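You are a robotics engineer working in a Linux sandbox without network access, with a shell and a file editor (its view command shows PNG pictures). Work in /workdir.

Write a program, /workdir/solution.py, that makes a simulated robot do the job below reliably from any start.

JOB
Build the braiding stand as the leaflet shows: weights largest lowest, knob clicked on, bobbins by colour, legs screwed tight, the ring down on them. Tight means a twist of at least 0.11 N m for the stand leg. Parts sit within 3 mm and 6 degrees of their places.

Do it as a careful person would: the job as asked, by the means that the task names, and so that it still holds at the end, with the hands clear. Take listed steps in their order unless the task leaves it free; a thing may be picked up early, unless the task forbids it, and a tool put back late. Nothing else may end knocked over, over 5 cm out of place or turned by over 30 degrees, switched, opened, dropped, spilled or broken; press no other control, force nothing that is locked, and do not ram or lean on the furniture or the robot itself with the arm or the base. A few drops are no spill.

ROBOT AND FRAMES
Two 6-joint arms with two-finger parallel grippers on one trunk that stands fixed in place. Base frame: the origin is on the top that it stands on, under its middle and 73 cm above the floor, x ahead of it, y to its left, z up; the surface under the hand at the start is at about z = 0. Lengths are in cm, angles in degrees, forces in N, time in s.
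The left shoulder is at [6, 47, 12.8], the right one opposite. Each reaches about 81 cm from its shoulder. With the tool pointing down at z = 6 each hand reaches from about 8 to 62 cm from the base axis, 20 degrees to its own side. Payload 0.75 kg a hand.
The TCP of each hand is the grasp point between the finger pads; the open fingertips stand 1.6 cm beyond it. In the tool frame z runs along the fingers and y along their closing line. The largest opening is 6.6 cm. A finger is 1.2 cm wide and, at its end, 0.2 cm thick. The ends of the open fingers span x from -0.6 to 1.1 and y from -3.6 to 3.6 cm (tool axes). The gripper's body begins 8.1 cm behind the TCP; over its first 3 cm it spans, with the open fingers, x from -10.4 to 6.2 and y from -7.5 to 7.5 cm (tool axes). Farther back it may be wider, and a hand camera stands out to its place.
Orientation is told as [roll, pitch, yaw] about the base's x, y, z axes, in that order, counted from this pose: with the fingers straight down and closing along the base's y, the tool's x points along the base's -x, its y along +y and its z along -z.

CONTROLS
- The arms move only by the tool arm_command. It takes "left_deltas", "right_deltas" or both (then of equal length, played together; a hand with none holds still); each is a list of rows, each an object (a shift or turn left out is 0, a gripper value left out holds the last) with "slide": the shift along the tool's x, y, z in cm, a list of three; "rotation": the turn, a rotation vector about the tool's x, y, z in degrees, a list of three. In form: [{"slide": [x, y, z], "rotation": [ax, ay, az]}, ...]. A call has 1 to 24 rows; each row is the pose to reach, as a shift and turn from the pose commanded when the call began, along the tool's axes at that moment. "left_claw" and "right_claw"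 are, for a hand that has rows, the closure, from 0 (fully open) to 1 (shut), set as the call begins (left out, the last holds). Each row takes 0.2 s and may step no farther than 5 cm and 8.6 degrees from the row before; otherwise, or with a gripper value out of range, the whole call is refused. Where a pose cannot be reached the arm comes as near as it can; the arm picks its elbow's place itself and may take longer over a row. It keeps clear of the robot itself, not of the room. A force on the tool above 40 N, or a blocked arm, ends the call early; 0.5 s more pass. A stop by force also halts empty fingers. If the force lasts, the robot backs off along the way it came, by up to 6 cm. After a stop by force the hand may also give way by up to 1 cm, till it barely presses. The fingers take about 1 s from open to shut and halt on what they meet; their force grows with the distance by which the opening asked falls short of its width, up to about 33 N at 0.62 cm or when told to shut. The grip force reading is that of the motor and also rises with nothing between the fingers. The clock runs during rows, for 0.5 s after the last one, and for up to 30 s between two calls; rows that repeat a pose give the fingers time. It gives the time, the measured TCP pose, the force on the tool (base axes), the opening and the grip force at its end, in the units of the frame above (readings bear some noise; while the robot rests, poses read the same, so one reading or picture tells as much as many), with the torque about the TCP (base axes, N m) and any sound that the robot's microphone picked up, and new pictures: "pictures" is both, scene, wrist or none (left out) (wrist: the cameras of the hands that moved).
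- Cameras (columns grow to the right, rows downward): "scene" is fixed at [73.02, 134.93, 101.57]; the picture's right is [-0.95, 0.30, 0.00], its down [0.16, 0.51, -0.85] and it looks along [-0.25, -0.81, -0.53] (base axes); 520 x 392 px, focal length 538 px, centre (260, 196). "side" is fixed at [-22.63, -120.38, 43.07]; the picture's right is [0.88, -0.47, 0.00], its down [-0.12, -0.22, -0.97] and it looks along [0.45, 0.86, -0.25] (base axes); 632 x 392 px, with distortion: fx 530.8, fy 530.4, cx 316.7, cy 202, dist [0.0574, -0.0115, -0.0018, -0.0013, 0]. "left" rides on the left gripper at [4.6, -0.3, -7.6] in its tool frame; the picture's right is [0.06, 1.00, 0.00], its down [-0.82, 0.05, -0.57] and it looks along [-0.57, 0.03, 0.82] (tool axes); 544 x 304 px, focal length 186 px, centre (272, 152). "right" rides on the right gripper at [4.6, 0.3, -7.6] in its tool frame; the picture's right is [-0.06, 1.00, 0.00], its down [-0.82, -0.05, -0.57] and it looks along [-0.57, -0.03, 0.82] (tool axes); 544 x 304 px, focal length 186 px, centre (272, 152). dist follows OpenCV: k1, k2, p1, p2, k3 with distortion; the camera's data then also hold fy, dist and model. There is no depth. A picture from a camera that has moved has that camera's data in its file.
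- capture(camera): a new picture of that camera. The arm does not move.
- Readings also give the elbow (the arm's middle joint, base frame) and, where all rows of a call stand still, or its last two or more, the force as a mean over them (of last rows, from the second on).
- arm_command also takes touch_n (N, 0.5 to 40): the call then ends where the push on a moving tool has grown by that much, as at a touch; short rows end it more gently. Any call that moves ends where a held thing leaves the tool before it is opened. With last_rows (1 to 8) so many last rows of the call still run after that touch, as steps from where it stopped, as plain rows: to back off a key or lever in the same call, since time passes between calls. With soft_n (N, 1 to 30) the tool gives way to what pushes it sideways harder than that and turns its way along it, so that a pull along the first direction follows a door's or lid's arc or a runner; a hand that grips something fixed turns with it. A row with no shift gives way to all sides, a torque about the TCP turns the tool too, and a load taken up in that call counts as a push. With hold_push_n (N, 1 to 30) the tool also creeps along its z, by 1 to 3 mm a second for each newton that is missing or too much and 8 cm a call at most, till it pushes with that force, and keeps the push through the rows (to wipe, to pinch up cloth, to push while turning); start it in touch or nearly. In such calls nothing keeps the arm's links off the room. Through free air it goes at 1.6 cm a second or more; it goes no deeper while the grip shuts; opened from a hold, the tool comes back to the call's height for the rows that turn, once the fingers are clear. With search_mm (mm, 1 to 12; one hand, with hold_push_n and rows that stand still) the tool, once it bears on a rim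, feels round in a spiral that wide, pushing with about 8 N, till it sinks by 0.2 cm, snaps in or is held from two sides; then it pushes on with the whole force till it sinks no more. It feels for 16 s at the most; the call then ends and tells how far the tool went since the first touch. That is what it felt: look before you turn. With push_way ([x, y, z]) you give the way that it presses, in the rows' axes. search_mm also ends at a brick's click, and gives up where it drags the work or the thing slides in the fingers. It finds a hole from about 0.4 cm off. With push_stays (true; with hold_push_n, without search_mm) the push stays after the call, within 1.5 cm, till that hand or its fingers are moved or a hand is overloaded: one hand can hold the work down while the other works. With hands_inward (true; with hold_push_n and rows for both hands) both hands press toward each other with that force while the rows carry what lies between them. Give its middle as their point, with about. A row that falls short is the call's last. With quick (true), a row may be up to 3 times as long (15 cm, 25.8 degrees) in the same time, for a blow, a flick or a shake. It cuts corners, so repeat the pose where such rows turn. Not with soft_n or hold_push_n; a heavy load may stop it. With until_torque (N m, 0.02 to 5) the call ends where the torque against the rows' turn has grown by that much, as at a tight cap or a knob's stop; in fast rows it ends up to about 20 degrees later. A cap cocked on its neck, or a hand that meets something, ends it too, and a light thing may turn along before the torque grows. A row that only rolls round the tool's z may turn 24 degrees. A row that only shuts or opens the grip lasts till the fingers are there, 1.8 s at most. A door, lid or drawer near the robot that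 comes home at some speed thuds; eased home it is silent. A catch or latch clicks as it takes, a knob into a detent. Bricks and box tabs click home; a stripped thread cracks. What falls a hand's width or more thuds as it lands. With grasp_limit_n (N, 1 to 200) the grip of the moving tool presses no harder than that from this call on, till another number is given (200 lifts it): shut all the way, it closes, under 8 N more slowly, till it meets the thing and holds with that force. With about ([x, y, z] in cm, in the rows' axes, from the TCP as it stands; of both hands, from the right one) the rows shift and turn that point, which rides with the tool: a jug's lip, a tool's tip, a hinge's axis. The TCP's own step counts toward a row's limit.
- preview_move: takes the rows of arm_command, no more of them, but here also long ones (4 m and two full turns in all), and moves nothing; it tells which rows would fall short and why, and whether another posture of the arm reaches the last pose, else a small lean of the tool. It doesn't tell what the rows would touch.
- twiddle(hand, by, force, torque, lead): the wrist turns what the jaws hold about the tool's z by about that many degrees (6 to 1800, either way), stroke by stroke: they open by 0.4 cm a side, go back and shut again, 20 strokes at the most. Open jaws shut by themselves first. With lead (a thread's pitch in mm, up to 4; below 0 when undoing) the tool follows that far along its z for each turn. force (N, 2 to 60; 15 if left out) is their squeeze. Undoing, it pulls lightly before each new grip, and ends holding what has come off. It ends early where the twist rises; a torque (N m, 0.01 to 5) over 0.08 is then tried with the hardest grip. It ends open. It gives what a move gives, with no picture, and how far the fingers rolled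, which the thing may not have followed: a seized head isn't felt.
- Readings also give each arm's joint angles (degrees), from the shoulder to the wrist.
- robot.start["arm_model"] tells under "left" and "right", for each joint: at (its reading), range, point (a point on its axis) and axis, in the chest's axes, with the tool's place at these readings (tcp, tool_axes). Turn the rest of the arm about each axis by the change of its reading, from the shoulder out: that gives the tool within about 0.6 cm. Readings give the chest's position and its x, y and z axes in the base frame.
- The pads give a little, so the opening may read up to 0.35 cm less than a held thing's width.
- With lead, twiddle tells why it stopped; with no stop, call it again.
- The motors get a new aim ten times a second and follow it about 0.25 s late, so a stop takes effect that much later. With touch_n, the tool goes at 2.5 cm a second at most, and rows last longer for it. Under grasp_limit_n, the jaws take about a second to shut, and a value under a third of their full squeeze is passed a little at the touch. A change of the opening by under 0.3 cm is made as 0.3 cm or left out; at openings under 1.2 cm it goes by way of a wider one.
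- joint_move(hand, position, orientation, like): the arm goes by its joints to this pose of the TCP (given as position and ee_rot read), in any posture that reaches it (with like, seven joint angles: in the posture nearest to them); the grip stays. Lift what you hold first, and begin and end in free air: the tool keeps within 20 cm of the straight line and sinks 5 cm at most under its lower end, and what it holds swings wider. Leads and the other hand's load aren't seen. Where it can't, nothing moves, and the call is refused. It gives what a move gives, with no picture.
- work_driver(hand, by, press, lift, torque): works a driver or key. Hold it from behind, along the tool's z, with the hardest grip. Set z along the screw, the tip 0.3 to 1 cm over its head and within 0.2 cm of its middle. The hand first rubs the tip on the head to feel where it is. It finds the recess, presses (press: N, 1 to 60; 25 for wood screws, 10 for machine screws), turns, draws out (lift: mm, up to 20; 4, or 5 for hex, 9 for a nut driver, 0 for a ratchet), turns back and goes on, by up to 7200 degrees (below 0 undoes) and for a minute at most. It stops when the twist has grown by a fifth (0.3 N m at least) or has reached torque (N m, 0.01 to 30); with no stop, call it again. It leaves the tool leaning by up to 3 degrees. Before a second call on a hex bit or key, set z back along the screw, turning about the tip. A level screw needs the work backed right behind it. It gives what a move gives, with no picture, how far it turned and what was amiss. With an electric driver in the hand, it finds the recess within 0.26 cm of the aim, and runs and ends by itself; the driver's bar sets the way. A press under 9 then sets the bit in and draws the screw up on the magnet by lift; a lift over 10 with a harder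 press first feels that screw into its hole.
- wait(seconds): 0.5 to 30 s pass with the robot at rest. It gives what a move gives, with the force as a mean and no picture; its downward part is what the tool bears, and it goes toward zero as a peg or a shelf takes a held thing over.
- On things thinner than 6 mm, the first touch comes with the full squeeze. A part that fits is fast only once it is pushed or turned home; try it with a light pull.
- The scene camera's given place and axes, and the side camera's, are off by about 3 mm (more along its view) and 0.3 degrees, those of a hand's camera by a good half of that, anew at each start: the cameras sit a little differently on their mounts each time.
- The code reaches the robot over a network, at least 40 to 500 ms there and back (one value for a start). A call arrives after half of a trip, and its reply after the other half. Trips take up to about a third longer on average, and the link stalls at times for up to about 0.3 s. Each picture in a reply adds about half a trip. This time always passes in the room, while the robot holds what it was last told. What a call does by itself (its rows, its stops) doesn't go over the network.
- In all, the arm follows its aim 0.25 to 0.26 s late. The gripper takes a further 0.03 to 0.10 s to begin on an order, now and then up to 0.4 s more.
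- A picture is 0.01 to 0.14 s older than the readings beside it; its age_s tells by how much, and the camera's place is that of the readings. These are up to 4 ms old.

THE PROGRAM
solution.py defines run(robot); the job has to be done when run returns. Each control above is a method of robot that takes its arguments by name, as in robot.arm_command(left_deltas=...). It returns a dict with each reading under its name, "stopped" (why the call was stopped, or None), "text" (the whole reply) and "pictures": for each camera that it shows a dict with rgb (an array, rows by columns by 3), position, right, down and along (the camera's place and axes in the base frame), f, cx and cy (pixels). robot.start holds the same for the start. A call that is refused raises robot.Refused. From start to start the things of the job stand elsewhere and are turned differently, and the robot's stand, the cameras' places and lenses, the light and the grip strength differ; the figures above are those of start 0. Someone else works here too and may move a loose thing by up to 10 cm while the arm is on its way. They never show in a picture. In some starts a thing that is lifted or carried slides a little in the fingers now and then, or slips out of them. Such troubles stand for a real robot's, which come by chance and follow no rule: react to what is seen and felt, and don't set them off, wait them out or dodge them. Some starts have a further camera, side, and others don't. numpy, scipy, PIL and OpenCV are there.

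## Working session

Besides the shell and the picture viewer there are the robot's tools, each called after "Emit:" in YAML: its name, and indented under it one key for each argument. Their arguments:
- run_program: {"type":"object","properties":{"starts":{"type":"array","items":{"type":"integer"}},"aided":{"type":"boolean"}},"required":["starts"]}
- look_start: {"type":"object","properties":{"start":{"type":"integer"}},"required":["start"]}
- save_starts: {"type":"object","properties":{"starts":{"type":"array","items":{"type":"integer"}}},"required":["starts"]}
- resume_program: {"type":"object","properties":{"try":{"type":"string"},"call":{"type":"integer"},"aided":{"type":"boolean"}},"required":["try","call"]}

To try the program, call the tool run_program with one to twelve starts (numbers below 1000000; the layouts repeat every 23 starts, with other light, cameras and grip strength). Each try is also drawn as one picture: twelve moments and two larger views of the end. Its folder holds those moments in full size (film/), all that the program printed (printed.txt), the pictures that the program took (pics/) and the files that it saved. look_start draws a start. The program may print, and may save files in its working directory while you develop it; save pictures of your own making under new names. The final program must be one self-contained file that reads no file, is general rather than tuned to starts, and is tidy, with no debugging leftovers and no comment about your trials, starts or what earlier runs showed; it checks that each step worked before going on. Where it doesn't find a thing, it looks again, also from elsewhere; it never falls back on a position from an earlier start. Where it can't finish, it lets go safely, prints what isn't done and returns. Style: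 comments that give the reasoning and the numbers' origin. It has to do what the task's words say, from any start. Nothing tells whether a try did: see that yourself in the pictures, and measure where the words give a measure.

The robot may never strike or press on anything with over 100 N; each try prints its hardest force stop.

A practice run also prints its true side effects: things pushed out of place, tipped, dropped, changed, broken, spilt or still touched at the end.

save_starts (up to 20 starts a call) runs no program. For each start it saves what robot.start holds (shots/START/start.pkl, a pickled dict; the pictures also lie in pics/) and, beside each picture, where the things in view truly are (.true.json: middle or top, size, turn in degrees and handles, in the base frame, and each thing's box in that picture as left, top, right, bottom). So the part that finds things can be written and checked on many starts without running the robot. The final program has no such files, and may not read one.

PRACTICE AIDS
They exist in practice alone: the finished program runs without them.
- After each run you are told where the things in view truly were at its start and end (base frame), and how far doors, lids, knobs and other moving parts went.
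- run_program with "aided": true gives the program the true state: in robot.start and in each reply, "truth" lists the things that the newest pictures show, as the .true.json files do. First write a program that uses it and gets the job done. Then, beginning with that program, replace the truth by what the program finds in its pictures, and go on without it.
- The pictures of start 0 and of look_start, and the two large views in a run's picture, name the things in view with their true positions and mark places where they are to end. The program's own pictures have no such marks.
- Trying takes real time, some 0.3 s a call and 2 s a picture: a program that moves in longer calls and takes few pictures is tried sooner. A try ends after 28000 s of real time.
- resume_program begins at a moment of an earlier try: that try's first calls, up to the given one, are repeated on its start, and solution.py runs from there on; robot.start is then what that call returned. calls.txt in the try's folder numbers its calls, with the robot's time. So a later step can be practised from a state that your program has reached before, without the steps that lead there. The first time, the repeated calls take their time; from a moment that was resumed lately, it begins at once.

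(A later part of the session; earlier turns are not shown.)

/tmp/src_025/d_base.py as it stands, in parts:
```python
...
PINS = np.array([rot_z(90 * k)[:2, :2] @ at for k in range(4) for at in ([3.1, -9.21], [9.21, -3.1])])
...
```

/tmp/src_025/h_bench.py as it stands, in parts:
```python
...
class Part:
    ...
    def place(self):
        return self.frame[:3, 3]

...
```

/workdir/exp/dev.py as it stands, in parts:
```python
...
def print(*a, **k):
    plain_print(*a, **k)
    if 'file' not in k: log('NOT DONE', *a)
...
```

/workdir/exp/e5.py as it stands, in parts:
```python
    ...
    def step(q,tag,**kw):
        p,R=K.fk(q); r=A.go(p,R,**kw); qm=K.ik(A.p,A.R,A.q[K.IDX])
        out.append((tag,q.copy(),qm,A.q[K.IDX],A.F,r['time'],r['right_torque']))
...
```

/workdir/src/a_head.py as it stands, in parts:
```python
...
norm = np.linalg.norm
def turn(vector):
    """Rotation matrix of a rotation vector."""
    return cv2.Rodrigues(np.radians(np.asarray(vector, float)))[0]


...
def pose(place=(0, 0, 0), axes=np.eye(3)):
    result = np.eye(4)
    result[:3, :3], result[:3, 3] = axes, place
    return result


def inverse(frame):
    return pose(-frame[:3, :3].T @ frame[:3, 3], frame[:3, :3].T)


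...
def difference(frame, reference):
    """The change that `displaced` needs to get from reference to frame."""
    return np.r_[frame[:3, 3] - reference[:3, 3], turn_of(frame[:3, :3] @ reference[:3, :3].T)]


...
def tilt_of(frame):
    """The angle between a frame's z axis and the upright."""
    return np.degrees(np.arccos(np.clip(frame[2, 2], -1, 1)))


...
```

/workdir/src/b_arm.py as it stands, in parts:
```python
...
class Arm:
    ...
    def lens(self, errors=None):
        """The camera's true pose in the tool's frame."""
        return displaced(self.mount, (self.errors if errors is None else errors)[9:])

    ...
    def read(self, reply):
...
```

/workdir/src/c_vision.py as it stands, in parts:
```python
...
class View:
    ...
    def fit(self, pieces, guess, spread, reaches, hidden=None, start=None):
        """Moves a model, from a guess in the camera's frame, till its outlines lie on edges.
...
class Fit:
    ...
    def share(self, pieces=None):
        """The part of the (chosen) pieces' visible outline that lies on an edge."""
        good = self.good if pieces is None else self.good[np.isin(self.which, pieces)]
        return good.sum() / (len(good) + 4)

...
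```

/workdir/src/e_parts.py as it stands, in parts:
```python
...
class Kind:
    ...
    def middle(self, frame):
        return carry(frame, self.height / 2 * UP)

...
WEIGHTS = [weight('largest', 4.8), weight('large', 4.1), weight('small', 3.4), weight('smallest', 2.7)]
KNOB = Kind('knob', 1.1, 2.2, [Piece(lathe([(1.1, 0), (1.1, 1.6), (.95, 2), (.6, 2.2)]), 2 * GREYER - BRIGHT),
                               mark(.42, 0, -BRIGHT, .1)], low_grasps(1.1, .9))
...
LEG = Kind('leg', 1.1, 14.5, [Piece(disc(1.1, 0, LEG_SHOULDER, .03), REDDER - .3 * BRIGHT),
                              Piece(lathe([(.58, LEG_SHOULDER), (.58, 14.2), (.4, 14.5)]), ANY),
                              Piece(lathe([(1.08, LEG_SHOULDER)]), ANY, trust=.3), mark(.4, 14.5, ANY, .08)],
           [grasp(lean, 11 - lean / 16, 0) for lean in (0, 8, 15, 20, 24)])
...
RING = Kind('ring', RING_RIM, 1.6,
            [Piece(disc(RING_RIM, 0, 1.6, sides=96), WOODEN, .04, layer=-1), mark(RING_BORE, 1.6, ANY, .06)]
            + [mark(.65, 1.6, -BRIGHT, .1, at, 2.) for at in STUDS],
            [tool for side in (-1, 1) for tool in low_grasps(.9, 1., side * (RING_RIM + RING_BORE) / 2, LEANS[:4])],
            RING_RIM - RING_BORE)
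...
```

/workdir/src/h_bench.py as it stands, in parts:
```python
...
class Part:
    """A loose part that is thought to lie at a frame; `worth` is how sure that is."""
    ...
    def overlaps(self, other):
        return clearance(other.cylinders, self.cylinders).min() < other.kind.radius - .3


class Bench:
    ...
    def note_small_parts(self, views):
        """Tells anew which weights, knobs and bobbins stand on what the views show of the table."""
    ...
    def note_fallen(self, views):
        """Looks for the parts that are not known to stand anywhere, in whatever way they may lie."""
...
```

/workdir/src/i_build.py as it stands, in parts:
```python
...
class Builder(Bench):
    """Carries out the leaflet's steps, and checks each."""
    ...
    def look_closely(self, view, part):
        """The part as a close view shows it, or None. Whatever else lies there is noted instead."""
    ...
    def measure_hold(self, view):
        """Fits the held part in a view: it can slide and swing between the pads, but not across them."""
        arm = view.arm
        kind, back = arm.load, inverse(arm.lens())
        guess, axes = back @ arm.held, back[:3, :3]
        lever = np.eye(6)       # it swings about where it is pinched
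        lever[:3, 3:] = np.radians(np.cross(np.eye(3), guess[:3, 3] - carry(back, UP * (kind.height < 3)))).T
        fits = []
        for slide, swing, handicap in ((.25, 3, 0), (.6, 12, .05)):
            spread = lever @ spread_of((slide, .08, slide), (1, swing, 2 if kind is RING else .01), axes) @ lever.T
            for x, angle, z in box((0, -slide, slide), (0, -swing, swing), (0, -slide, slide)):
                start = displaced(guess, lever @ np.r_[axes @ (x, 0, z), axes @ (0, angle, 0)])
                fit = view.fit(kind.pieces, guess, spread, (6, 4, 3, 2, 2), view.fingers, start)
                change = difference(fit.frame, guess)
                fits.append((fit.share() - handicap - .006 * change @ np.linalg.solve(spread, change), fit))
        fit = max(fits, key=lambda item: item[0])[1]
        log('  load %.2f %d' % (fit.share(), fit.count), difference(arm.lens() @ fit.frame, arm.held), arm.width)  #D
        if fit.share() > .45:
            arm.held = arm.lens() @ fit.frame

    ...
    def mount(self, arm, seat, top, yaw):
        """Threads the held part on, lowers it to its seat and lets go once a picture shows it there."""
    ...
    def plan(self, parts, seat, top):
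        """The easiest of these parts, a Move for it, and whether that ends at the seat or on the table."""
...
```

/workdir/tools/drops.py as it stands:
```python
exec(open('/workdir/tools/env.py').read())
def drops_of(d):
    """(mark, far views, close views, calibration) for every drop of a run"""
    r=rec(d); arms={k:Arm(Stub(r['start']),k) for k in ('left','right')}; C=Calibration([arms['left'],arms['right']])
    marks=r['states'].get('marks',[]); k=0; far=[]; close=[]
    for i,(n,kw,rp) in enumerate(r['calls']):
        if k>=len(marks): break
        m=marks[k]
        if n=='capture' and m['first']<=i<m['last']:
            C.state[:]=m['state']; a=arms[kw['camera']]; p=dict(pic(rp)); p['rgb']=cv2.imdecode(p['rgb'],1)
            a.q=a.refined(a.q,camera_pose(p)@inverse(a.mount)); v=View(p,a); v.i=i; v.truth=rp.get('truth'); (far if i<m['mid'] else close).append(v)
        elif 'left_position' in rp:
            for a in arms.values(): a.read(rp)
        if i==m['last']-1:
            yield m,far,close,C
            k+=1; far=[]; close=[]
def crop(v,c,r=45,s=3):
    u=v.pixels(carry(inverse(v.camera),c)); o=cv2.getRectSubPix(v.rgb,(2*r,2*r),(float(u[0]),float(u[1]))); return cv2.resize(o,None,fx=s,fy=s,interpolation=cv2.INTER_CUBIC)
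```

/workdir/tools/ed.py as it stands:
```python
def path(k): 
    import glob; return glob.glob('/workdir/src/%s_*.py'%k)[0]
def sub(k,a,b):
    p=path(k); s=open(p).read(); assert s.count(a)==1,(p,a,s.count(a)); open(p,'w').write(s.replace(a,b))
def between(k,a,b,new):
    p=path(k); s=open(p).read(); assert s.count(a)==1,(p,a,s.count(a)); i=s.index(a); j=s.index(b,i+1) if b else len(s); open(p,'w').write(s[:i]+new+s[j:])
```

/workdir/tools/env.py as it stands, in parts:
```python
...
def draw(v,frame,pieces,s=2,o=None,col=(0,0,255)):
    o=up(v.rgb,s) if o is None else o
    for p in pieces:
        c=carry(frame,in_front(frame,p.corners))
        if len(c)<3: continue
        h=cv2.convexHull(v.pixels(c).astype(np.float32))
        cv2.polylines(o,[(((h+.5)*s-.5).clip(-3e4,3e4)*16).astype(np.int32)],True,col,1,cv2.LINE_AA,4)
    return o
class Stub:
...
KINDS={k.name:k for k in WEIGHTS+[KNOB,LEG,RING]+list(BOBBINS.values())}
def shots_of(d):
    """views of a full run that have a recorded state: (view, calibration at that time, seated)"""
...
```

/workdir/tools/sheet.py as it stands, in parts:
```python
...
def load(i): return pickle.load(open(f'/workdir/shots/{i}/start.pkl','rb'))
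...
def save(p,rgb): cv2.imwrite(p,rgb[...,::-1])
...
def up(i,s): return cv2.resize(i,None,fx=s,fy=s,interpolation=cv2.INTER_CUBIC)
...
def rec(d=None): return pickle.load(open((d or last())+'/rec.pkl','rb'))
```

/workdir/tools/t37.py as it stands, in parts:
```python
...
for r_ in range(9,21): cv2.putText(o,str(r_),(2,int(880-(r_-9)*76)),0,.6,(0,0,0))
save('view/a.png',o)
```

```bash
cd /workdir && cat > tools/t39.py <<'EOF'
exec(open('/workdir/tools/env.py').read())
# replay measure_hold, chained within one grip; compare with the recorded result
B=Builder.__new__(Builder); n=0; T=0
for d in sorted(sum([glob.glob('runs/%s*'%a) for a in sys.argv[1:]],[])):
    L=[l for l in open(d+'/log.txt').read().split('\n') if len(l.split())>1 and l.split()[0].isdigit()]
    grips=[int(l.split()[0]) for l in L if l.split()[1]=='grip']; first={}
    for l in L:
        if l.split()[1]=='load': first.setdefault(int(l.split()[0]),[]).append(np.array([float(x) for x in l.split('[')[1].split(']')[0].split()]))
    last=None
    for v,C,se in shots_of(d):
        if v.tag!='load': continue
        g=max(x for x in grips if x<=v.i); old=v.arm.held.copy()
        if g!=last:
            c=first[v.i][-1]; held=pose(old[:3,3]-c[:3],turn(-c[3:])@old[:3,:3])
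        last=g; v.arm.held=held; out=[]
        def log(*a): out.append(a)
        t=time.time(); B.measure_hold(v); T+=time.time()-t; n+=1; step=difference(v.arm.held,held); held=v.arm.held
        e=difference(held,old)
        if norm(e[:3])>.12 or norm(step[:3])>.25: print(d[-2:],v.i,v.arm.load.name,out[0][0],'step',step[[0,2,4]],'vs old',e[[0,2,4]])
print(n,T/n)
EOF
python3 tools/t39.py 025_start4 025_start52 > /tmp/o1 & python3 tools/t39.py 025_start5[4789] 025_start61 > /tmp/o2; wait; cat /tmp/o1 /tmp/o2 | cut -c1-130
```

```text
47 337 green bobbin   load 0.80 243 step [ 0.28 -0.1  -1.56] vs old [-0.    0.   -0.01]
47 457 leg   load 0.96 188 step [-0.01 -0.11 -0.36] vs old [0.   0.01 0.06]
47 479 leg   load 0.95 182 step [-0.33  0.1  -2.48] vs old [-0.   -0.01 -0.03]
47 545 leg   load 0.90 171 step [ 0.19 -0.06 -0.2 ] vs old [0. 0. 0.]
47 555 leg   load 0.96 179 step [-0.26  0.02 -1.64] vs old [-0.  0. -0.]
47 628 leg   load 0.90 166 step [-0.34  0.09 -1.72] vs old [-0.01  0.07  0.38]
47 699 leg   load 0.95 148 step [-0.3   0.01 -1.72] vs old [ 0.   -0.   -0.01]
47 763 ring   load 0.55 188 step [0.44 0.06 0.99] vs old [-0.06  0.09  1.9 ]
48 198 knob   load 0.81 30 step [ -0.63   0.23 -15.87] vs old [ -0.65   0.26 -15.78]
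48 272 yellow bobbin   load 0.69 191 step [-0.03  0.03 -0.25] vs old [ 0.93 -0.81  6.83]
48 579 leg   load 0.84 177 step [ 0.11 -0.24  0.31] vs old [ 0.32 -0.11  1.21]
48 594 leg   load 0.83 169 step [-0.53  0.18 -3.01] vs old [-0.33  0.09 -1.47]
48 659 leg   load 0.88 175 step [0.35 0.96 0.58] vs old [0. 0. 0.]
48 756 leg   load 0.84 152 step [-0.39  0.07 -2.33] vs old [-0.   -0.01 -0.04]
48 901 ring   load 0.71 226 step [ 0.46 -0.12  0.28] vs old [-0.01 -0.01  0.13]
52 197 knob   load 0.68 26 step [ 0.04 -0.04  0.1 ] vs old [-0.65 -0.29 -0.33]
52 481 leg   load 0.84 177 step [-0.33  0.08 -1.52] vs old [-0.04  0.03 -0.19]
52 490 leg   load 0.84 175 step [-0.03  0.01 -0.27] vs old [-0.18  0.07 -0.76]
52 506 leg   load 0.86 187 step [ 0.46 -0.19  1.93] vs old [ 0.38 -0.15  1.48]
52 517 leg   load 0.83 176 step [-0.31  0.12 -0.88] vs old [-0.02  0.01 -0.08]
52 525 leg   load 0.83 173 step [0.12 0.26 0.26] vs old [ 0.02 -0.01  0.29]
52 555 leg   load 0.87 187 step [ 0.42 -0.18  1.7 ] vs old [ 0.36 -0.16  1.41]
52 572 leg   load 0.83 175 step [-0.31  0.13 -2.08] vs old [ 0.46 -0.19  1.73]
52 577 leg   load 0.83 169 step [-0.46  0.18 -2.61] vs old [-0.17  0.09 -0.66]
52 579 leg   load 0.83 167 step [-0.29  0.1  -1.19] vs old [-0.48  0.18 -1.89]
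52 587 leg   load 0.79 161 step [ 0.15 -0.04  0.95] vs old [-0.42  0.17 -1.56]
52 596 leg   load 0.85 169 step [-0.47  0.11 -3.51] vs old [-0.58  0.17 -2.75]
52 662 leg   load 0.59 108 step [ 0.03 -0.1   0.28] vs old [ 0.   -0.17 -0.34]
52 664 leg   load 0.71 140 step [-0.01  0.3   1.37] vs old [-0.02 -0.06 -2.22]
52 674 leg   load 0.75 148 step [-0.19  0.1   1.22] vs old [0.36 0.3  5.22]
52 751 leg   load 0.85 172 step [-0.26  0.25 -2.23] vs old [-0.    0.   -0.01]
52 824 leg   load 0.85 151 step [-0.27 -0.03 -1.61] vs old [0.   0.01 0.02]
52 888 ring   load 0.78 250 step [ 0.44 -0.01  0.58] vs old [-0. -0.  0.]
188 0.8052157125574477
54 257 yellow bobbin   load 0.70 205 step [-0.08  0.18  0.23] vs old [-0.02  0.17  1.06]
54 311 red bobbin   load 0.86 257 step [ -0.65   0.25 -15.26] vs old [ 0.    0.   -0.03]
54 323 red bobbin   load 0.74 217 step [-0.   -0.42  0.46] vs old [ 0. -0.  0.]
54 492 leg   load 0.92 208 step [-0.3   0.09 -2.11] vs old [-0.   -0.   -0.01]
54 558 leg   load 0.89 181 step [ 0.15 -0.08 -0.24] vs old [-0.    0.    0.01]
54 578 leg   load 0.93 186 step [-0.41  0.03 -3.04] vs old [-0. -0. -0.]
54 658 leg   load 0.85 145 step [-0.32  0.02 -2.08] vs old [-0.01  0.05  0.19]
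54 720 leg   load 0.90 153 step [ 0.07  0.26 -0.25] vs old [ 0.   -0.   -0.02]
54 731 leg   load 0.90 149 step [-0.34  0.04 -1.91] vs old [-0.   -0.   -0.01]
54 796 ring   load 0.53 165 step [ 0.3  -0.06  2.26] vs old [0.01 0.01 4.5 ]
57 322 red bobbin   load 0.81 237 step [-0.1  -0.23 -1.94] vs old [-0.    0.   -0.01]
57 493 leg   load 0.33 77 step [0. 0. 0.] vs old [ 0.01 -0.92 -5.13]
57 495 leg   load 0.34 74 step [0. 0. 0.] vs old [ 0.01 -0.92 -5.13]
57 508 leg   load 0.34 70 step [0. 0. 0.] vs old [ 0.01 -0.92 -5.13]
57 689 leg   load 0.92 178 step [-0.32  0.04 -2.02] vs old [0.   0.   0.04]
57 917 leg   load 0.88 149 step [-0.26  0.03 -1.28] vs old [-0.01  0.01  0.03]
57 992 leg   load 0.95 151 step [-0.26 -0.03 -1.67] vs old [ 0.   -0.01 -0.05]
57 1060 ring   load 0.75 232 step [ 0.35 -0.03  0.26] vs old [ 0.    0.   -0.01]
58 486 blue bobbin   load 0.82 246 step [ 0.28 -0.22 -2.18] vs old [ 0.01 -0.02 -0.01]
58 544 leg   load 0.63 119 step [-0.04 -0.11 -1.92] vs old [ 0.05 -0.95  3.71]
58 546 leg   load 0.91 179 step [-0.03 -0.04  1.24] vs old [-0.02 -0.25  0.63]
58 767 leg   load 0.94 178 step [-0.33  0.11 -1.42] vs old [-0.    0.05  0.43]
58 951 leg   load 0.55 92 step [-0.23 -0.12 -1.45] vs old [ 0.17 -0.38  2.12]
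58 1022 ring   load 0.70 242 step [ 0.66 -0.12 -0.15] vs old [ 0.    0.   -0.04]
59 472 red bobbin   load 0.68 201 step [-0.01 -0.02 -0.14] vs old [ 0.03 -0.28 -1.62]
59 667 leg   load 0.95 178 step [-0.38  0.06 -2.51] vs old [-0.    0.04  0.26]
59 743 leg   load 0.96 160 step [-0.35 -0.01 -2.11] vs old [-0.   -0.   -0.01]
59 802 leg   load 0.88 148 step [ 0.07 -0.08 -0.14] vs old [ 0.   -0.    0.01]
59 814 leg   load 0.92 145 step [-0.36  0.03 -1.94] vs old [ 0.01 -0.03 -0.11]
59 889 leg   load 0.93 153 step [-0.38 -0.01 -2.18] vs old [-0.    0.   -0.01]
59 951 ring   load 0.68 215 step [ 0.28  0.09 -0.07] vs old [-0.04 -0.    0.27]
61 114 large weight   load 0.82 156 step [-0.07 -0.01 -2.83] vs old [-0.42  0.51 -6.77]
61 337 red bobbin   load 0.78 231 step [-0.14  0.26 -1.05] vs old [-0.   -0.01 -0.01]
61 363 green bobbin   load 0.84 254 step [ -0.69   0.45 -14.92] vs old [-0.4   0.26 -4.02]
61 399 green bobbin   load 0.82 239 step [ 0.12 -0.27  2.07] vs old [ 0.   -0.    0.02]
61 419 green bobbin   load 0.74 214 step [-0.08 -0.45  0.06] vs old [0.01 0.02 0.06]
307 0.8193079586526082
```

```bash
cd /workdir && cat > tools/t40.py <<'EOF'
exec(open('/workdir/tools/env.py').read())
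# crops of load views: run:call ...
ims=[]
for a in sys.argv[1:]:
    d,cs=a.split(':'); cs=[int(c) for c in cs.split(',')]
    for v,C,se in shots_of(glob.glob('runs/'+d)[0]):
        if v.i in cs:
            f=inverse(v.arm.lens())@v.arm.held; o=draw(v,f,v.arm.load.pieces,3); raw=up(v.rgb,3)
            for im in (raw,o):
                c=im[60*3:260*3,212*3:332*3].copy(); cv2.putText(c,'%s %d'%(d[-2:],v.i),(2,14),0,.5,(255,255,255)); ims.append(c)
save('view/a.png',tile(ims,6))
EOF
python3 tools/t40.py 025_start52:490,506,517 025_start57:493 025_start48:198 025_start47:457
```

```text
(no output)
```

View /workdir/view/a.png

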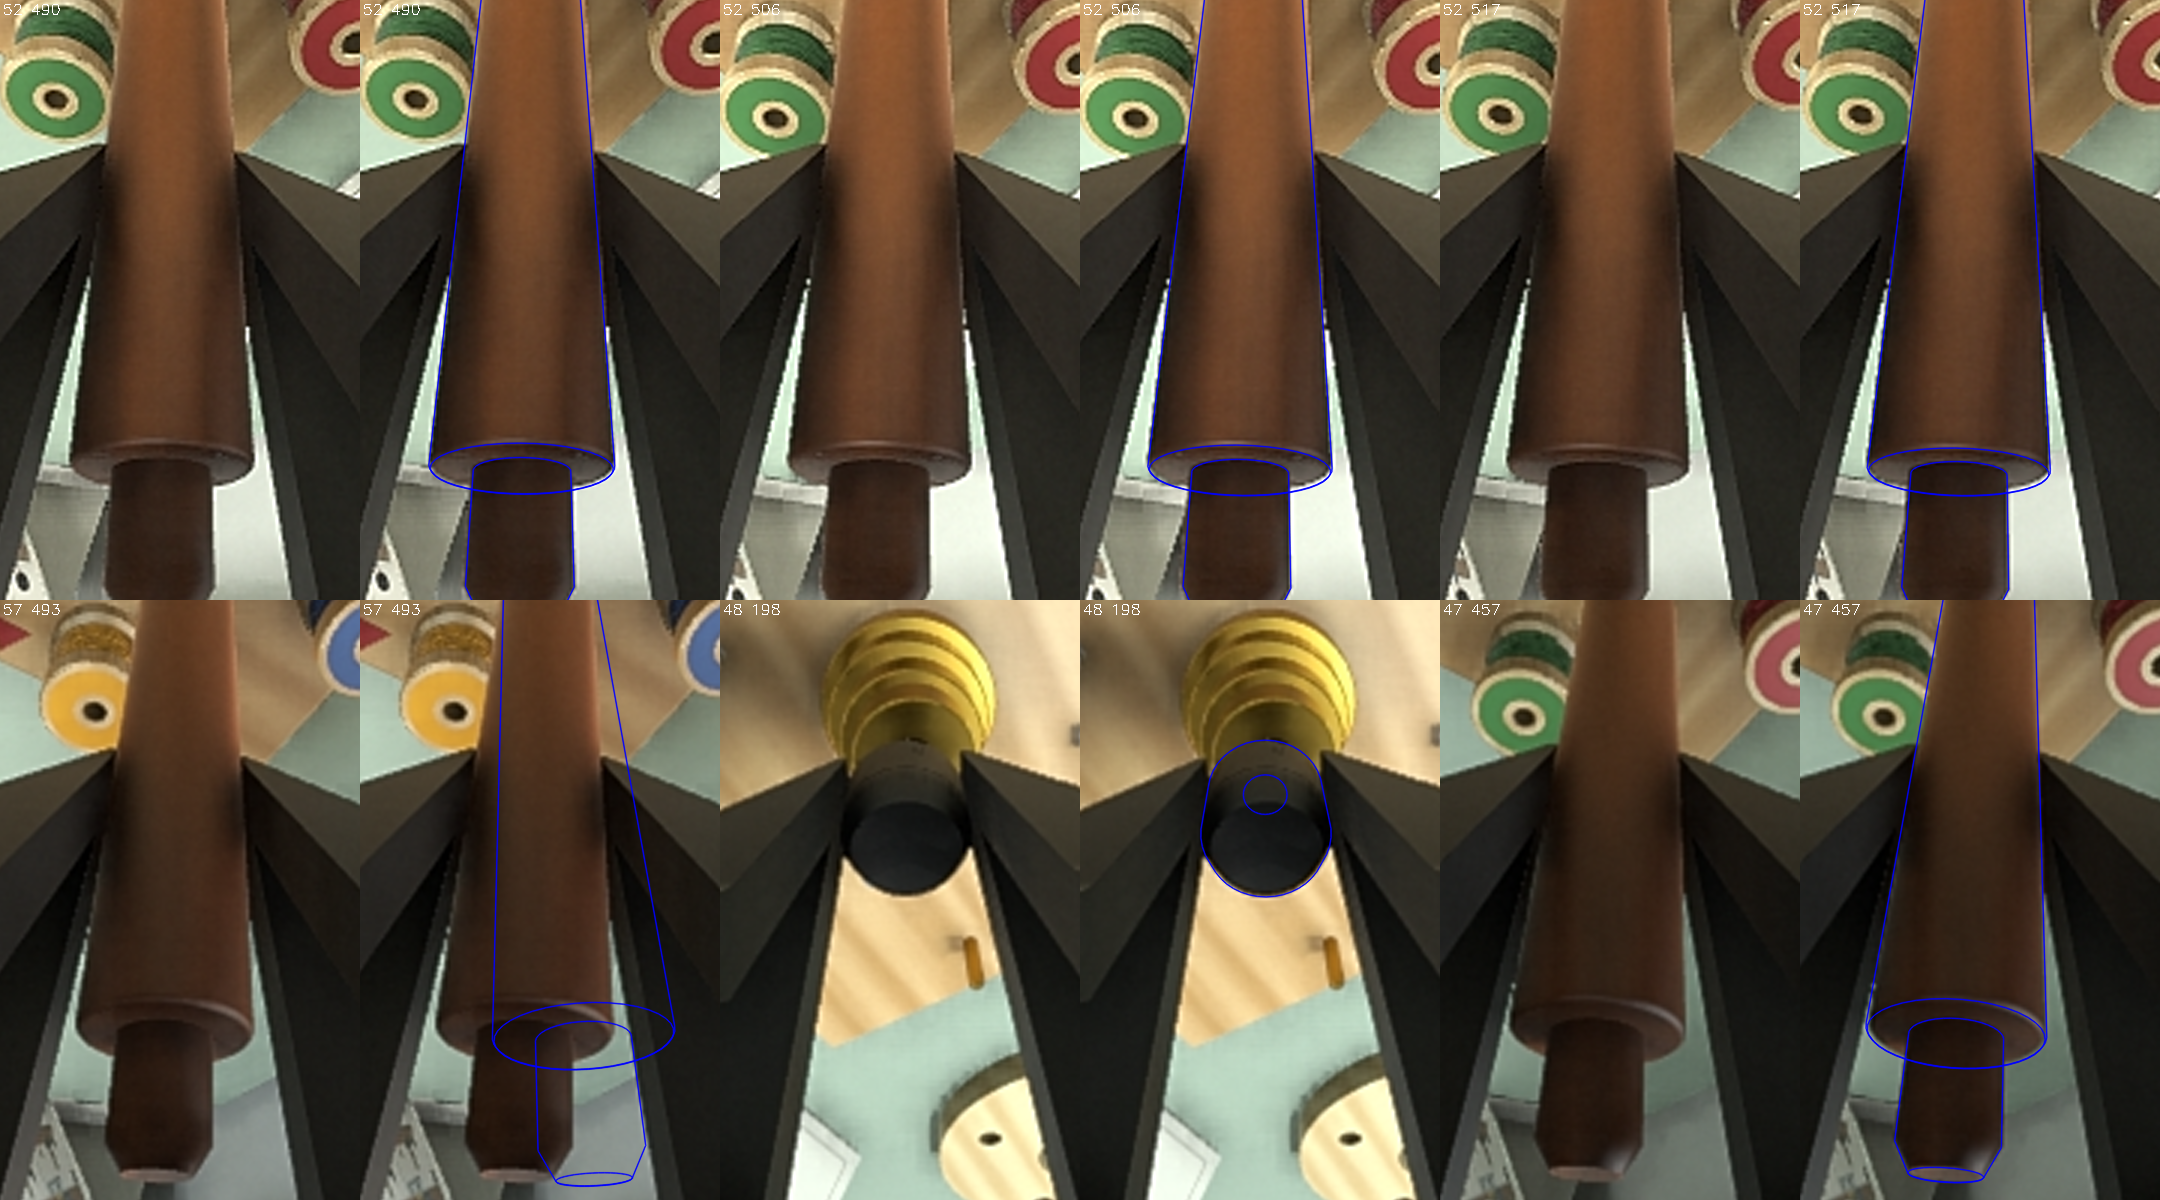

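```bash
cd /workdir && awk '$1>=478 && $1<=512' runs/025_start57/log.txt | grep -v "sink\|poise" | cut -c1-150; echo; awk '$1>=190 && $1<=206' runs/025_start48/log.txt | grep -v "sink\|poise" | cut -c1-150; echo; awk '$1>=536 && $1<=560' runs/025_start58/log.txt | grep -v "sink\|poise" | cut -c1-150;  awk '$1>=945 && $1<=965' runs/025_start58/log.txt | grep -v "sink\|poise" | cut -c1-150; awk '$1>=655 && $1<=680' runs/025_start52/log.txt | grep -v "sink\|poise" | cut -c1-150
```

```text
 489  grip 2.06 [-0.36  0.    0.04  2.22 -2.36 -2.16]
 490   route 1.5 7
 493   load 0.30 71 [-0.03  0.01  0.11 -0.49  0.23  0.  ] 2.06
 493   load 0.36 79 [-0.01 -0.02  0.92 -0.08  5.13 -0.  ] 2.06
 493   base 0.96 91 [ 0.02 -0.05  0.06  0.08  0.    0.02]
 495   load 0.29 68 [-0.03 -0.02  0.13 -0.31  0.31 -0.  ] 2.06
 495   load 0.36 84 [-0.02 -0.03  1.05 -0.43  6.2   0.  ] 2.06
 495   base 0.96 89 [ 0.    0.01  0.02  0.01 -0.02  0.02]
 503  peck [-0. -0.] True [-0.11  0.06 -0.72]
 508   load 0.38 81 [-0.17 -0.48  0.06  2.09 -0.81 -0.  ] 2.07
 508   load 0.41 82 [-0.19 -0.54  0.76  2.41  2.15 -0.  ] 2.07
 508   base 0.96 93 [-0.09 -0.01 -0.   -0.   -0.21  0.17]
 508  seat [0.3  0.36 0.01] 
 511 TIGHTEN right [  54.43   36.57   57.02   -0.49   85.89 -148.49]
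 511   route 0.2 2

 193  grip 2.05 [-0.03  0.   -0.09  0.2  -0.56  0.09]
 194   route 0.2 1
 196   load 0.89 34 [ 0.    0.01 -0.05  0.    0.15  0.  ] 2.05
 196   base 0.90 302 [-0.01  0.01 -0.    0.01  0.03  0.07]
 198   load 0.74 28 [ 0.02  0.   -0.02 -0.11  0.05 -0.  ] 2.05
 198   base 0.86 295 [-0.   -0.02 -0.02  0.04  0.03  0.03]
 204  peck [-0. -0.] True [ 0.02 -0.02 -0.93]

 541  grip 2.06 [-0.18  0.   -0.1  -1.88 -1.94  0.12]
 542   route 0.8 3
 544   load 0.61 130 [-0.02  0.24 -0.16 -0.71 -0.31 -0.  ] 2.06
 544   load 0.60 119 [-0.09  0.24  0.84 -0.3  -5.63 -0.  ] 2.06
 544   base 0.90 77 [-0.04 -0.07 -0.03  0.08  0.12 -0.16]
 546   load 0.59 114 [-0.01  0.04  0.36  0.05  1.2  -0.  ] 2.06
 546   load 0.66 144 [ 0.05 -0.05 -0.75  0.93  4.31 -0.  ] 2.06
 546   base 0.00 0 [ 0.  0.  0.  0.  0. -0.]
 546 FAILURE the base is not where it was
 547   route 0.0 1
 549 board [33.  0.  0.] 0.48
 549   base 0.97 117 [-0.04 -0.01  0.04  0.03  0.07 -0.07]
 549   route 0.2 2
 551   load 0.91 201 [ 0.   -0.04 -0.26  0.28  0.81  0.  ] 2.06
 551   base 0.95 84 [ 0.05 -0.04 -0.02 -0.    0.05 -0.07]
 553   load 0.91 202 [ 0.01  0.01  0.02 -0.04  0.04  0.  ] 2.06
 553   base 0.92 82 [-0.   -0.02  0.    0.02  0.01 -0.01]
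 559  peck [-0. -0.] True [-0.16  0.05 -0.75]
 945  peck [-0. -0.] True [-0.22 -0.02 -0.75]
 951   load 0.50 83 [-0.23  0.48 -0.07 -2.08 -1.21 -0.  ] 2.09
 951   load 0.51 81 [-0.4   0.54  0.26 -2.4  -3.57  0.  ] 2.09
 951   base 0.97 144 [ 0.17  0.04 -0.01  0.03 -0.13  0.24]
 951  seat [ 0.13 -0.08 -0.28] 
 954 TIGHTEN left [ -62.84   28.89   70.78    1.3    81.5  -150.53]
 954   route 0.5 2
 959   base 0.94 61 [-0.03  0.04  0.02 -0.02 -0.   -0.02]
 658  grip 2.05 [-0.29  0.   -0.13 -2.1  -2.11 -0.25]
 659   route 1.6 3
 662   load 0.55 121 [ 0.04  0.35 -0.02 -1.45  1.96  0.  ] 2.05
 662   load 0.55 117 [ 0.03  0.35  0.07 -1.72  0.62  0.  ] 2.05
 662   base 0.95 143 [-0.2   0.1   0.04 -0.01 -0.77  0.78]
 664   load 0.50 108 [-0.   -0.01 -0.13  0.5  -0.04  0.  ] 2.05
 664   load 0.50 108 [ 0.   -0.01  0.19  0.06  3.25  0.  ] 2.05
 664   base 0.90 128 [ 0.01 -0.01 -0.03 -0.02  0.04  0.01]
 671  peck [-0. -0.] True [-0.07  0.   -0.93]
 674   load 0.63 142 [-0.21  0.33 -0.16 -1.15 -1.78 -0.  ] 2.13
 674   load 0.80 180 [-0.56  0.24 -0.26 -0.18 -6.22 -0.  ] 2.13
 674   base 0.92 121 [ 0.07 -0.02 -0.05 -0.01 -0.06  0.1 ]
 674  seat [0.33 0.06 0.03] 
 677 TIGHTEN right [  61.36   27.29   72.71   -2.29   79.9  -147.96]
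 677   route 0.2 2
 679   route 0.0 1
```

```bash
cd /workdir && cat > /tmp/t.py <<'EOF'
exec(open('/workdir/tools/env.py').read())
for d,cs in (('025_start57',(493,495,508,560,689)),('025_start58',(544,546,551,951)),('025_start52',(662,)),('025_start47',(457,))):
    for v,C,se in shots_of('runs/'+d):
        if v.i in cs: print(d[-2:],v.i,v.tag,v.arm.side,v.arm.held[:3,3],v.arm.held[:3,2].round(3),'lens',v.arm.errors[9:],v.arm.mount[:3,3])
EOF
python3 /tmp/t.py; awk '$1>=470 && $1<=490' runs/025_start57/log.txt | cut -c1-170
```

```text
57 493 load left [2.97 0.   9.21] [-0.3   0.05 -0.95] lens [-0.07  0.13  0.02  0.19  0.1  -0.01] [ 4.57 -0.33 -7.58]
57 495 load left [2.97 0.   9.21] [-0.3   0.05 -0.95] lens [-0.06  0.13  0.02  0.2   0.1  -0.01] [ 4.57 -0.33 -7.58]
57 508 load left [2.97 0.   9.21] [-0.3   0.05 -0.95] lens [-0.06  0.13  0.01  0.2   0.1  -0.01] [ 4.57 -0.33 -7.58]
57 689 load left [ 1.17  0.05 10.4 ] [-0.08 -0.01 -1.  ] lens [-0.06  0.12  0.03  0.19  0.09 -0.01] [ 4.57 -0.33 -7.58]
58 544 load left [3.06 0.24 9.91] [-0.21 -0.04 -0.98] lens [ 0.28  0.13 -0.29  0.16  0.19 -0.01] [ 4.68 -0.22 -7.59]
58 546 load left [3.11 0.19 9.16] [-0.29 -0.02 -0.96] lens [ 0.28  0.13 -0.29  0.16  0.19 -0.01] [ 4.68 -0.22 -7.59]
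58 551 load left [3.11 0.15 8.9 ] [-0.3  -0.02 -0.95] lens [ 0.28  0.13 -0.27  0.15  0.19 -0.01] [ 4.68 -0.22 -7.59]
58 951 load left [-0.71  0.62 11.04] [ 0.09 -0.04 -0.99] lens [ 0.27  0.15 -0.29  0.17  0.21 -0.01] [ 4.68 -0.22 -7.59]
52 662 load left [2.35 0.35 9.66] [-0.23 -0.06 -0.97] lens [-0.33  0.18  0.46 -0.11 -0.02 -0.  ] [ 4.68 -0.22 -7.59]
47 457 load left [2.95 0.24 9.05] [-0.29 -0.03 -0.96] lens [-0.05  0.1  -0.22 -0.13  0.06 -0.02] [ 4.74 -0.3  -7.58]
 472 INSTALL leg [ 4.  -4.   2.2]
 472  move 2.1 relay 2.1 [20.5 36.   1.4]
 472   left lean 20 [-32.97 -45.25 150.83  -4.99  53.13  14.55] [-59.02  36.95  57.74  -1.31  63.11   4.18]
 472   route 0.6 2
 474   route 0.0 1
 477   close leg 0.70 100 [20.11 36.15  1.42]
 479    poise 0.05 0.26
 480    poise 0.21 0.42
 481    poise 0.19 0.50
 482    poise 0.27 0.49
 483    poise 0.30 0.45
 484    poise 0.28 0.50
 485    poise 0.30 0.45
 486    poise 0.19 0.41
 487    sink 10.15 F -1
 489  grip 2.06 [-0.36  0.    0.04  2.22 -2.36 -2.16]
 490   route 1.5 7
```

```bash
cd /workdir && cat > /tmp/e4.py <<'EOF'
exec(open('/workdir/tools/ed.py').read())
sub('i', "((.25, 3, 0), (.6, 12, .05))", "((.25, 3, 0), (.6, 12, .8))")
sub('i', """                change = difference(fit.frame, guess)
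                fits.append((fit.share() - handicap - .006 * change @ np.linalg.solve(spread, change), fit))
""", """                # The larger the change and the fewer the edge points, the better it has to fit.
                change = difference(fit.frame, guess)
                surprise = handicap + .1 * change @ np.linalg.solve(spread, change)
                fits.append((fit.share() - surprise / np.sqrt(len(fit.good) + 1), fit))
""")
EOF
python3 /tmp/e4.py; cat > tools/t41.py <<'EOF'
exec(open('/workdir/tools/env.py').read())
exec(open('/workdir/tools/drops.py').read())
# note_small_parts + note_fallen on the recorded drops; then the close look and a plan
def log(*a): pass
for d in sorted(sum([glob.glob('runs/%s*'%a) for a in sys.argv[1:]],[])):
    for m,far,close,C in drops_of(d):
        k=KINDS[m['kind']]
        if m['centre'] is None or k is RING: continue
        t=[t for v in far+close for t in v.truth or [] if norm(np.array(t['centre'])-m['centre'])<.6]
        tilt=t[-1].get('tilt',0) if t else -1; c=np.array(t[-1]['centre']) if t else m['centre']
        B=Builder(Stub(rec(d)['start'])); B.calibration.state[:]=C.state; B.ceiling=None
        B.loose=[Part(KINDS[n],f,w) for n,f,w in m['loose']]; B.rack=m['rack']; B.room=m['room']; B.strangers=m['strangers']
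        # earlier drops of this run are known obstacles
        old=[p for p in B.loose if p.worth==1 and p.kind is not RING]; t0=time.time()
        B.note_small_parts(far); B.loose=[p for p in B.loose if not any(p.overlaps(o) for o in old)]+old
        before=set(B.loose); B.note_fallen(far); t1=time.time()
        mine=[p for p in B.loose if p.kind is k and p not in old and norm((p.place-c)[:2])<2]
        false=[(p.kind.name,round(p.worth,2),p.place.round(1).tolist()) for p in B.loose if p not in before and p not in mine]
        s='%s %-14s tilt %3d z %.1f'%(d[-2:],k.name,tilt,c[2])
        if mine:
            p=max(mine,key=B.credit); s+=' far %.2f %3.0f e%.1f'%(p.worth,tilt_of(p.frame),norm(k.middle(p.frame)-c))
            if close:
                q=B.look_closely(close[0],p)
                if q is None: s+=' CLOSE NONE'
                else:
                    s+=' close %.2f %3.0f e%.2f'%(q.worth-1,tilt_of(q.frame),norm(k.middle(q.frame)-c))
                    seat,top=((0,0,2.2),8.2) if k in WEIGHTS+[KNOB] else ((4,4,2.2),3.6) if k is LEG else ((*PINS[0],2.2),4.4)
                    _,mv,direct=B.plan([q],np.array(seat),top); s+=' plan %.0f %s'%(mv.cost,'direct' if direct else 'relay')
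        else: s+=' NOT FOUND'
        print(s,'%.0fs %.0fs'%(t1-t0,time.time()-t1),false or '',flush=True)
EOF
(python3 tools/t41.py 026_start0 026_start1 > /tmp/o1 2>&1 &  python3 tools/t41.py 026_start[2358] 026_start6 > /tmp/o2 2>&1; wait); cat /tmp/o1 /tmp/o2 | cut -c1-170
```

```text
t0 smallest weight tilt   0 z 0.6 far 0.84   0 e0.5 close 0.92   0 e0.51 plan 2 direct 4s 1s [('blue bobbin', 0.9, [12.5, -22.7, -0.2])]
t0 large weight   tilt   0 z 0.6 far 0.81   0 e0.4 close 0.98   0 e0.53 plan 2 direct 7s 1s [('red bobbin', 0.9, [37.9, -21.8, -0.1]), ('green bobbin', 0.9, [34.0, -20.2,
t0 largest weight tilt   0 z 0.6 far 0.93   0 e0.9 close 0.98   0 e0.84 plan 1 direct 4s 1s [('red bobbin', 0.9, [37.7, -21.6, -0.2])]
t0 knob           tilt   0 z 1.1 far 0.82   0 e0.6 close 0.95   0 e0.63 plan 1 direct 2s 1s 
t0 blue bobbin    tilt  90 z 1.6 NOT FOUND 5s 0s [('red bobbin', 0.9, [37.8, -21.5, -0.1])]
t0 yellow bobbin  tilt  90 z 1.6 far 0.90  90 e0.6 close 0.75  90 e0.70 plan 33 relay 5s 4s [('yellow bobbin', np.float64(0.63), [24.1, -63.3, -0.0])]
t0 green bobbin   tilt   0 z 4.0 far 0.90   0 e0.3 close 0.99   0 e0.27 plan 1 direct 6s 1s [('red bobbin', 0.9, [38.7, -21.5, -0.0])]
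t0 knob           tilt   0 z 3.3 far 0.97   0 e0.3 close 0.95   0 e0.34 plan 4 direct 5s 1s 
t1 large weight   tilt   0 z 0.6 far 0.95   0 e0.4 close 0.98   0 e0.40 plan 1 direct 3s 1s 
t1 smallest weight tilt   0 z 0.6 far 0.86   0 e0.5 close 0.92   0 e0.56 plan 1 direct 2s 1s 
t1 largest weight tilt   0 z 0.6 far 0.91   0 e0.6 close 0.86   0 e0.57 plan 1 direct 2s 1s 
t1 knob           tilt   0 z 1.1 far 0.86   0 e1.0 close 0.95   0 e0.88 plan 2 direct 2s 0s 
t1 blue bobbin    tilt   0 z 1.8 NOT FOUND 5s 0s [('green bobbin', np.float64(0.89), [32.3, -20.1, -0.2])]
t1 red bobbin     tilt  90 z 3.8 far 0.77  90 e1.0 close 0.73  90 e0.88 plan 90 relay 4s 5s 
t1 green bobbin   tilt  90 z 1.6 NOT FOUND 5s 0s [('red bobbin', 0.9, [25.9, -43.9, -0.0])]
10 large weight   tilt  21 z 3.5 far 0.96  16 e0.5 close 0.96   0 e0.59 plan 2 direct 31s 1s [('blue bobbin', 0.9, [25.6, -20.3, -0.1]), ('large weight', np.float64(0.58)
10 largest weight tilt   0 z 0.6 far 0.94   0 e0.6 close 0.95   0 e0.62 plan 6 direct 25s 1s [('leg', np.float64(0.54), [33.7, -2.1, -0.0]), ('leg', np.float64(0.51), [41
10 knob           tilt   0 z 3.3 far 0.96   0 e0.3 close 0.95   0 e0.17 plan 4 direct 37s 1s [('leg', np.float64(0.82), [18.8, 17.3, 2.3]), ('leg', np.float64(0.51), [30.
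10 blue bobbin    tilt  90 z 1.6 far 0.90  90 e0.3 close 0.82  90 e0.29 plan 27 relay 39s 5s [('leg', np.float64(0.73), [17.9, 18.2, 1.0]), ('leg', np.float64(0.5), [18.7
10 yellow bobbin  tilt   0 z 1.8 far 0.85   0 e0.2 close 0.95   0 e0.23 plan 1 direct 26s 1s [('green bobbin', 0.9, [23.7, -8.0, -0.0])]
10 green bobbin   tilt  90 z 1.6 NOT FOUND 36s 0s [('leg', np.float64(0.52), [18.6, 12.6, -0.3])]
14 smallest weight tilt 180 z 0.6 far 0.77   0 e0.5 close 0.97   0 e0.48 plan 6 relay 2s 2s 
14 largest weight tilt  32 z 3.9 far 0.89  33 e0.5 close 0.90  17 e0.54 plan 2 direct 5s 1s [('blue bobbin', 0.9, [19.1, -19.2, -0.2])]
14 large weight   tilt   0 z 0.6 far 0.90   0 e0.3 close 0.97   0 e0.47 plan 4 direct 4s 1s 
14 knob           tilt  87 z 1.1 far 0.76   0 e0.4 close 0.96  90 e0.42 plan 12 relay 5s 3s [('red bobbin', 0.9, [24.0, -20.1, -0.0]), ('blue bobbin', 0.9, [18.5, -18.8, 
14 blue bobbin    tilt   0 z 1.8 NOT FOUND 6s 0s [('green bobbin', 0.9, [31.9, -28.0, -0.2]), ('blue bobbin', 0.9, [44.9, -29.9, -0.1]), ('red bobbin', np.float64(0.73), 
14 green bobbin   tilt  90 z 1.6 far 0.90  90 e0.5 close 0.84  90 e0.36 plan 14 relay 5s 5s 
14 leg            tilt   0 z 8.7 NOT FOUND 23s 0s [('leg', np.float64(0.58), [20.2, 38.5, -0.1]), ('leg', np.float64(0.53), [36.5, 20.4, -0.1])]
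t2 large weight   tilt   0 z 2.8 far 0.87   0 e0.1 close 0.96   0 e0.20 plan 5 direct 8s 1s [('blue bobbin', 0.9, [36.5, -32.0, -0.1]), ('large weight', np.float64(0.62),
t2 smallest weight tilt   0 z 0.6 far 0.87   0 e0.2 close 0.96   0 e0.29 plan 3 direct 3s 1s 
t2 small weight   tilt   0 z 0.6 far 0.92   0 e0.2 close 0.97   0 e0.19 plan 1 direct 3s 1s 
t2 knob           tilt  87 z 1.1 far 0.67   0 e0.2 close 0.96  90 e0.12 plan 12 relay 3s 3s 
t2 green bobbin   tilt  90 z 1.6 far 0.90  90 e0.1 close 0.80  90 e0.20 plan 16 relay 4s 5s 
t2 blue bobbin    tilt  90 z 1.6 far 0.90  90 e0.2 close 0.92  90 e0.19 plan 14 relay 5s 4s 
t2 red bobbin     tilt  90 z 3.8 far 0.69  90 e0.1 close 0.54  90 e0.22 plan 51 relay 5s 5s 
t3 smallest weight tilt   0 z 0.6 far 0.86   0 e0.8 close 0.97   0 e0.80 plan 2 direct 3s 1s 
t3 small weight   tilt 180 z 0.6 far 0.91   0 e0.8 close 0.97   0 e0.76 plan 5 direct 3s 1s [('green bobbin', 0.9, [30.8, -15.7, -0.1])]
t3 largest weight tilt   0 z 2.8 far 0.98   0 e0.9 close 0.99   0 e0.84 plan 11 direct 5s 4s [('largest weight', np.float64(0.65), [65.5, -21.2, -0.0]), ('largest weight'
t3 knob           tilt   0 z 1.1 far 0.82   0 e0.9 close 0.95   0 e0.82 plan 1 direct 3s 1s 
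t3 yellow bobbin  tilt  90 z 1.6 far 0.45   0 e0.4 CLOSE NONE 5s 1s [('yellow bobbin', np.float64(0.58), [20.6, 0.1, 2.2])]
t3 blue bobbin    tilt   0 z 4.0 far 0.90   0 e0.8 close 0.98   8 e0.83 plan 2 direct 8s 2s [('red bobbin', 0.9, [26.9, -25.0, -0.0])]
t3 green bobbin   tilt  90 z 3.9 far 0.90  90 e0.9 close 0.63  90 e0.90 plan 44 relay 6s 5s 
t5 small weight   tilt   0 z 0.6 far 0.93   0 e0.9 close 0.94   0 e0.83 plan 2 direct 4s 1s [('knob', np.float64(0.8), [42.2, -16.8, -0.0]), ('knob', np.float64(0.85), [2
t5 largest weight tilt  51 z 2.2 far 0.92  50 e0.6 close 0.96  50 e0.59 plan 9 direct 7s 4s [('knob', np.float64(0.9), [42.9, -16.8, 0.0]), ('largest weight', np.float64(
t5 knob           tilt   0 z 3.3 far 0.92   0 e0.5 close 0.95   0 e0.43 plan 4 direct 6s 1s [('knob', np.float64(0.6), [41.8, -24.0, 0.0])]
t5 red bobbin     tilt  90 z 3.8 far 0.84  90 e0.4 close 0.61  90 e0.44 plan 41 relay 7s 5s [('smallest weight', np.float64(0.71), [57.6, -17.1, -0.0]), ('smallest weight
t5 green bobbin   tilt  90 z 1.6 far 0.90  90 e0.5 close 0.68  90 e0.58 plan 20 relay 4s 4s 
t5 blue bobbin    tilt  90 z 1.6 far 0.90  90 e0.3 close 0.95  90 e0.44 plan 25 relay 4s 4s 
t5 leg            tilt  33 z 8.5 NOT FOUND 20s 0s [('leg', np.float64(0.9), [15.9, 19.5, -0.2]), ('smallest weight', np.float64(0.73), [30.9, 19.5, 0.7]), ('smallest weig
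t6 largest weight tilt   0 z 0.6 far 0.94   0 e0.3 close 0.97   0 e0.40 plan 1 direct 2s 1s 
t6 small weight   tilt   0 z 0.6 far 0.77   0 e0.3 close 0.97   0 e0.36 plan 4 direct 3s 1s 
t6 smallest weight tilt   0 z 0.6 far 0.92   0 e0.3 close 0.91   0 e0.46 plan 1 direct 4s 1s [('yellow bobbin', np.float64(0.69), [15.1, -8.0, 0.0]), ('yellow bobbin', np
t6 knob           tilt 180 z 1.1 far 0.87   0 e0.5 close 0.97 180 e0.48 plan 12 relay 4s 3s 
t6 red bobbin     tilt  90 z 3.8 far 0.73  90 e0.4 close 0.53  90 e0.27 plan 30 relay 5s 5s 
t6 blue bobbin    tilt  90 z 1.6 far 0.87  90 e0.3 close 0.62  90 e0.30 plan 80 relay 4s 4s [('blue bobbin', np.float64(0.89), [19.5, -17.8, -0.1])]
t6 green bobbin   tilt  90 z 1.6 NOT FOUND 7s 0s [('large weight', np.float64(0.94), [39.7, -21.2, 0.0]), ('yellow bobbin', 0.9, [15.6, -8.6, -0.0]), ('large weight', np.
t8 largest weight tilt   0 z 0.6 far 0.67   0 e0.5 close 0.96   0 e0.58 plan 3 direct 4s 1s 
t8 large weight   tilt   0 z 0.6 far 0.99   0 e0.5 close 0.95   0 e0.57 plan 3 direct 8s 1s [('red bobbin', 0.9, [31.0, -25.0, -0.1]), ('blue bobbin', np.float64(0.86), [
t8 small weight   tilt 155 z 1.2 far 0.73   0 e0.9 close 0.91   0 e0.81 plan 2 direct 7s 1s [('smallest weight', np.float64(0.94), [40.6, -17.0, 0.1]), ('blue bobbin', np
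t8 knob           tilt   0 z 1.1 far 0.83   0 e0.8 close 0.93   0 e0.76 plan 1 direct 9s 1s [('yellow bobbin', 0.9, [24.7, -19.2, 0.0])]
t8 red bobbin     tilt   0 z 3.0 NOT FOUND 8s 0s [('yellow bobbin', np.float64(0.55), [33.4, -7.4, 2.1]), ('yellow bobbin', np.float64(0.6), [51.6, 10.4, 0.6])]
t8 blue bobbin    tilt  90 z 1.6 far 0.90  90 e0.6 close 0.76  90 e0.68 plan 11 relay 8s 5s [('smallest weight', np.float64(0.73), [23.3, -53.9, -0.0]), ('smallest weight
t8 yellow bobbin  tilt   0 z 4.0 NOT FOUND 7s 0s [('smallest weight', np.float64(0.59), [18.4, 16.0, -0.0]), ('smallest weight', np.float64(0.55), [22.4, -12.2, -0.0])]
```

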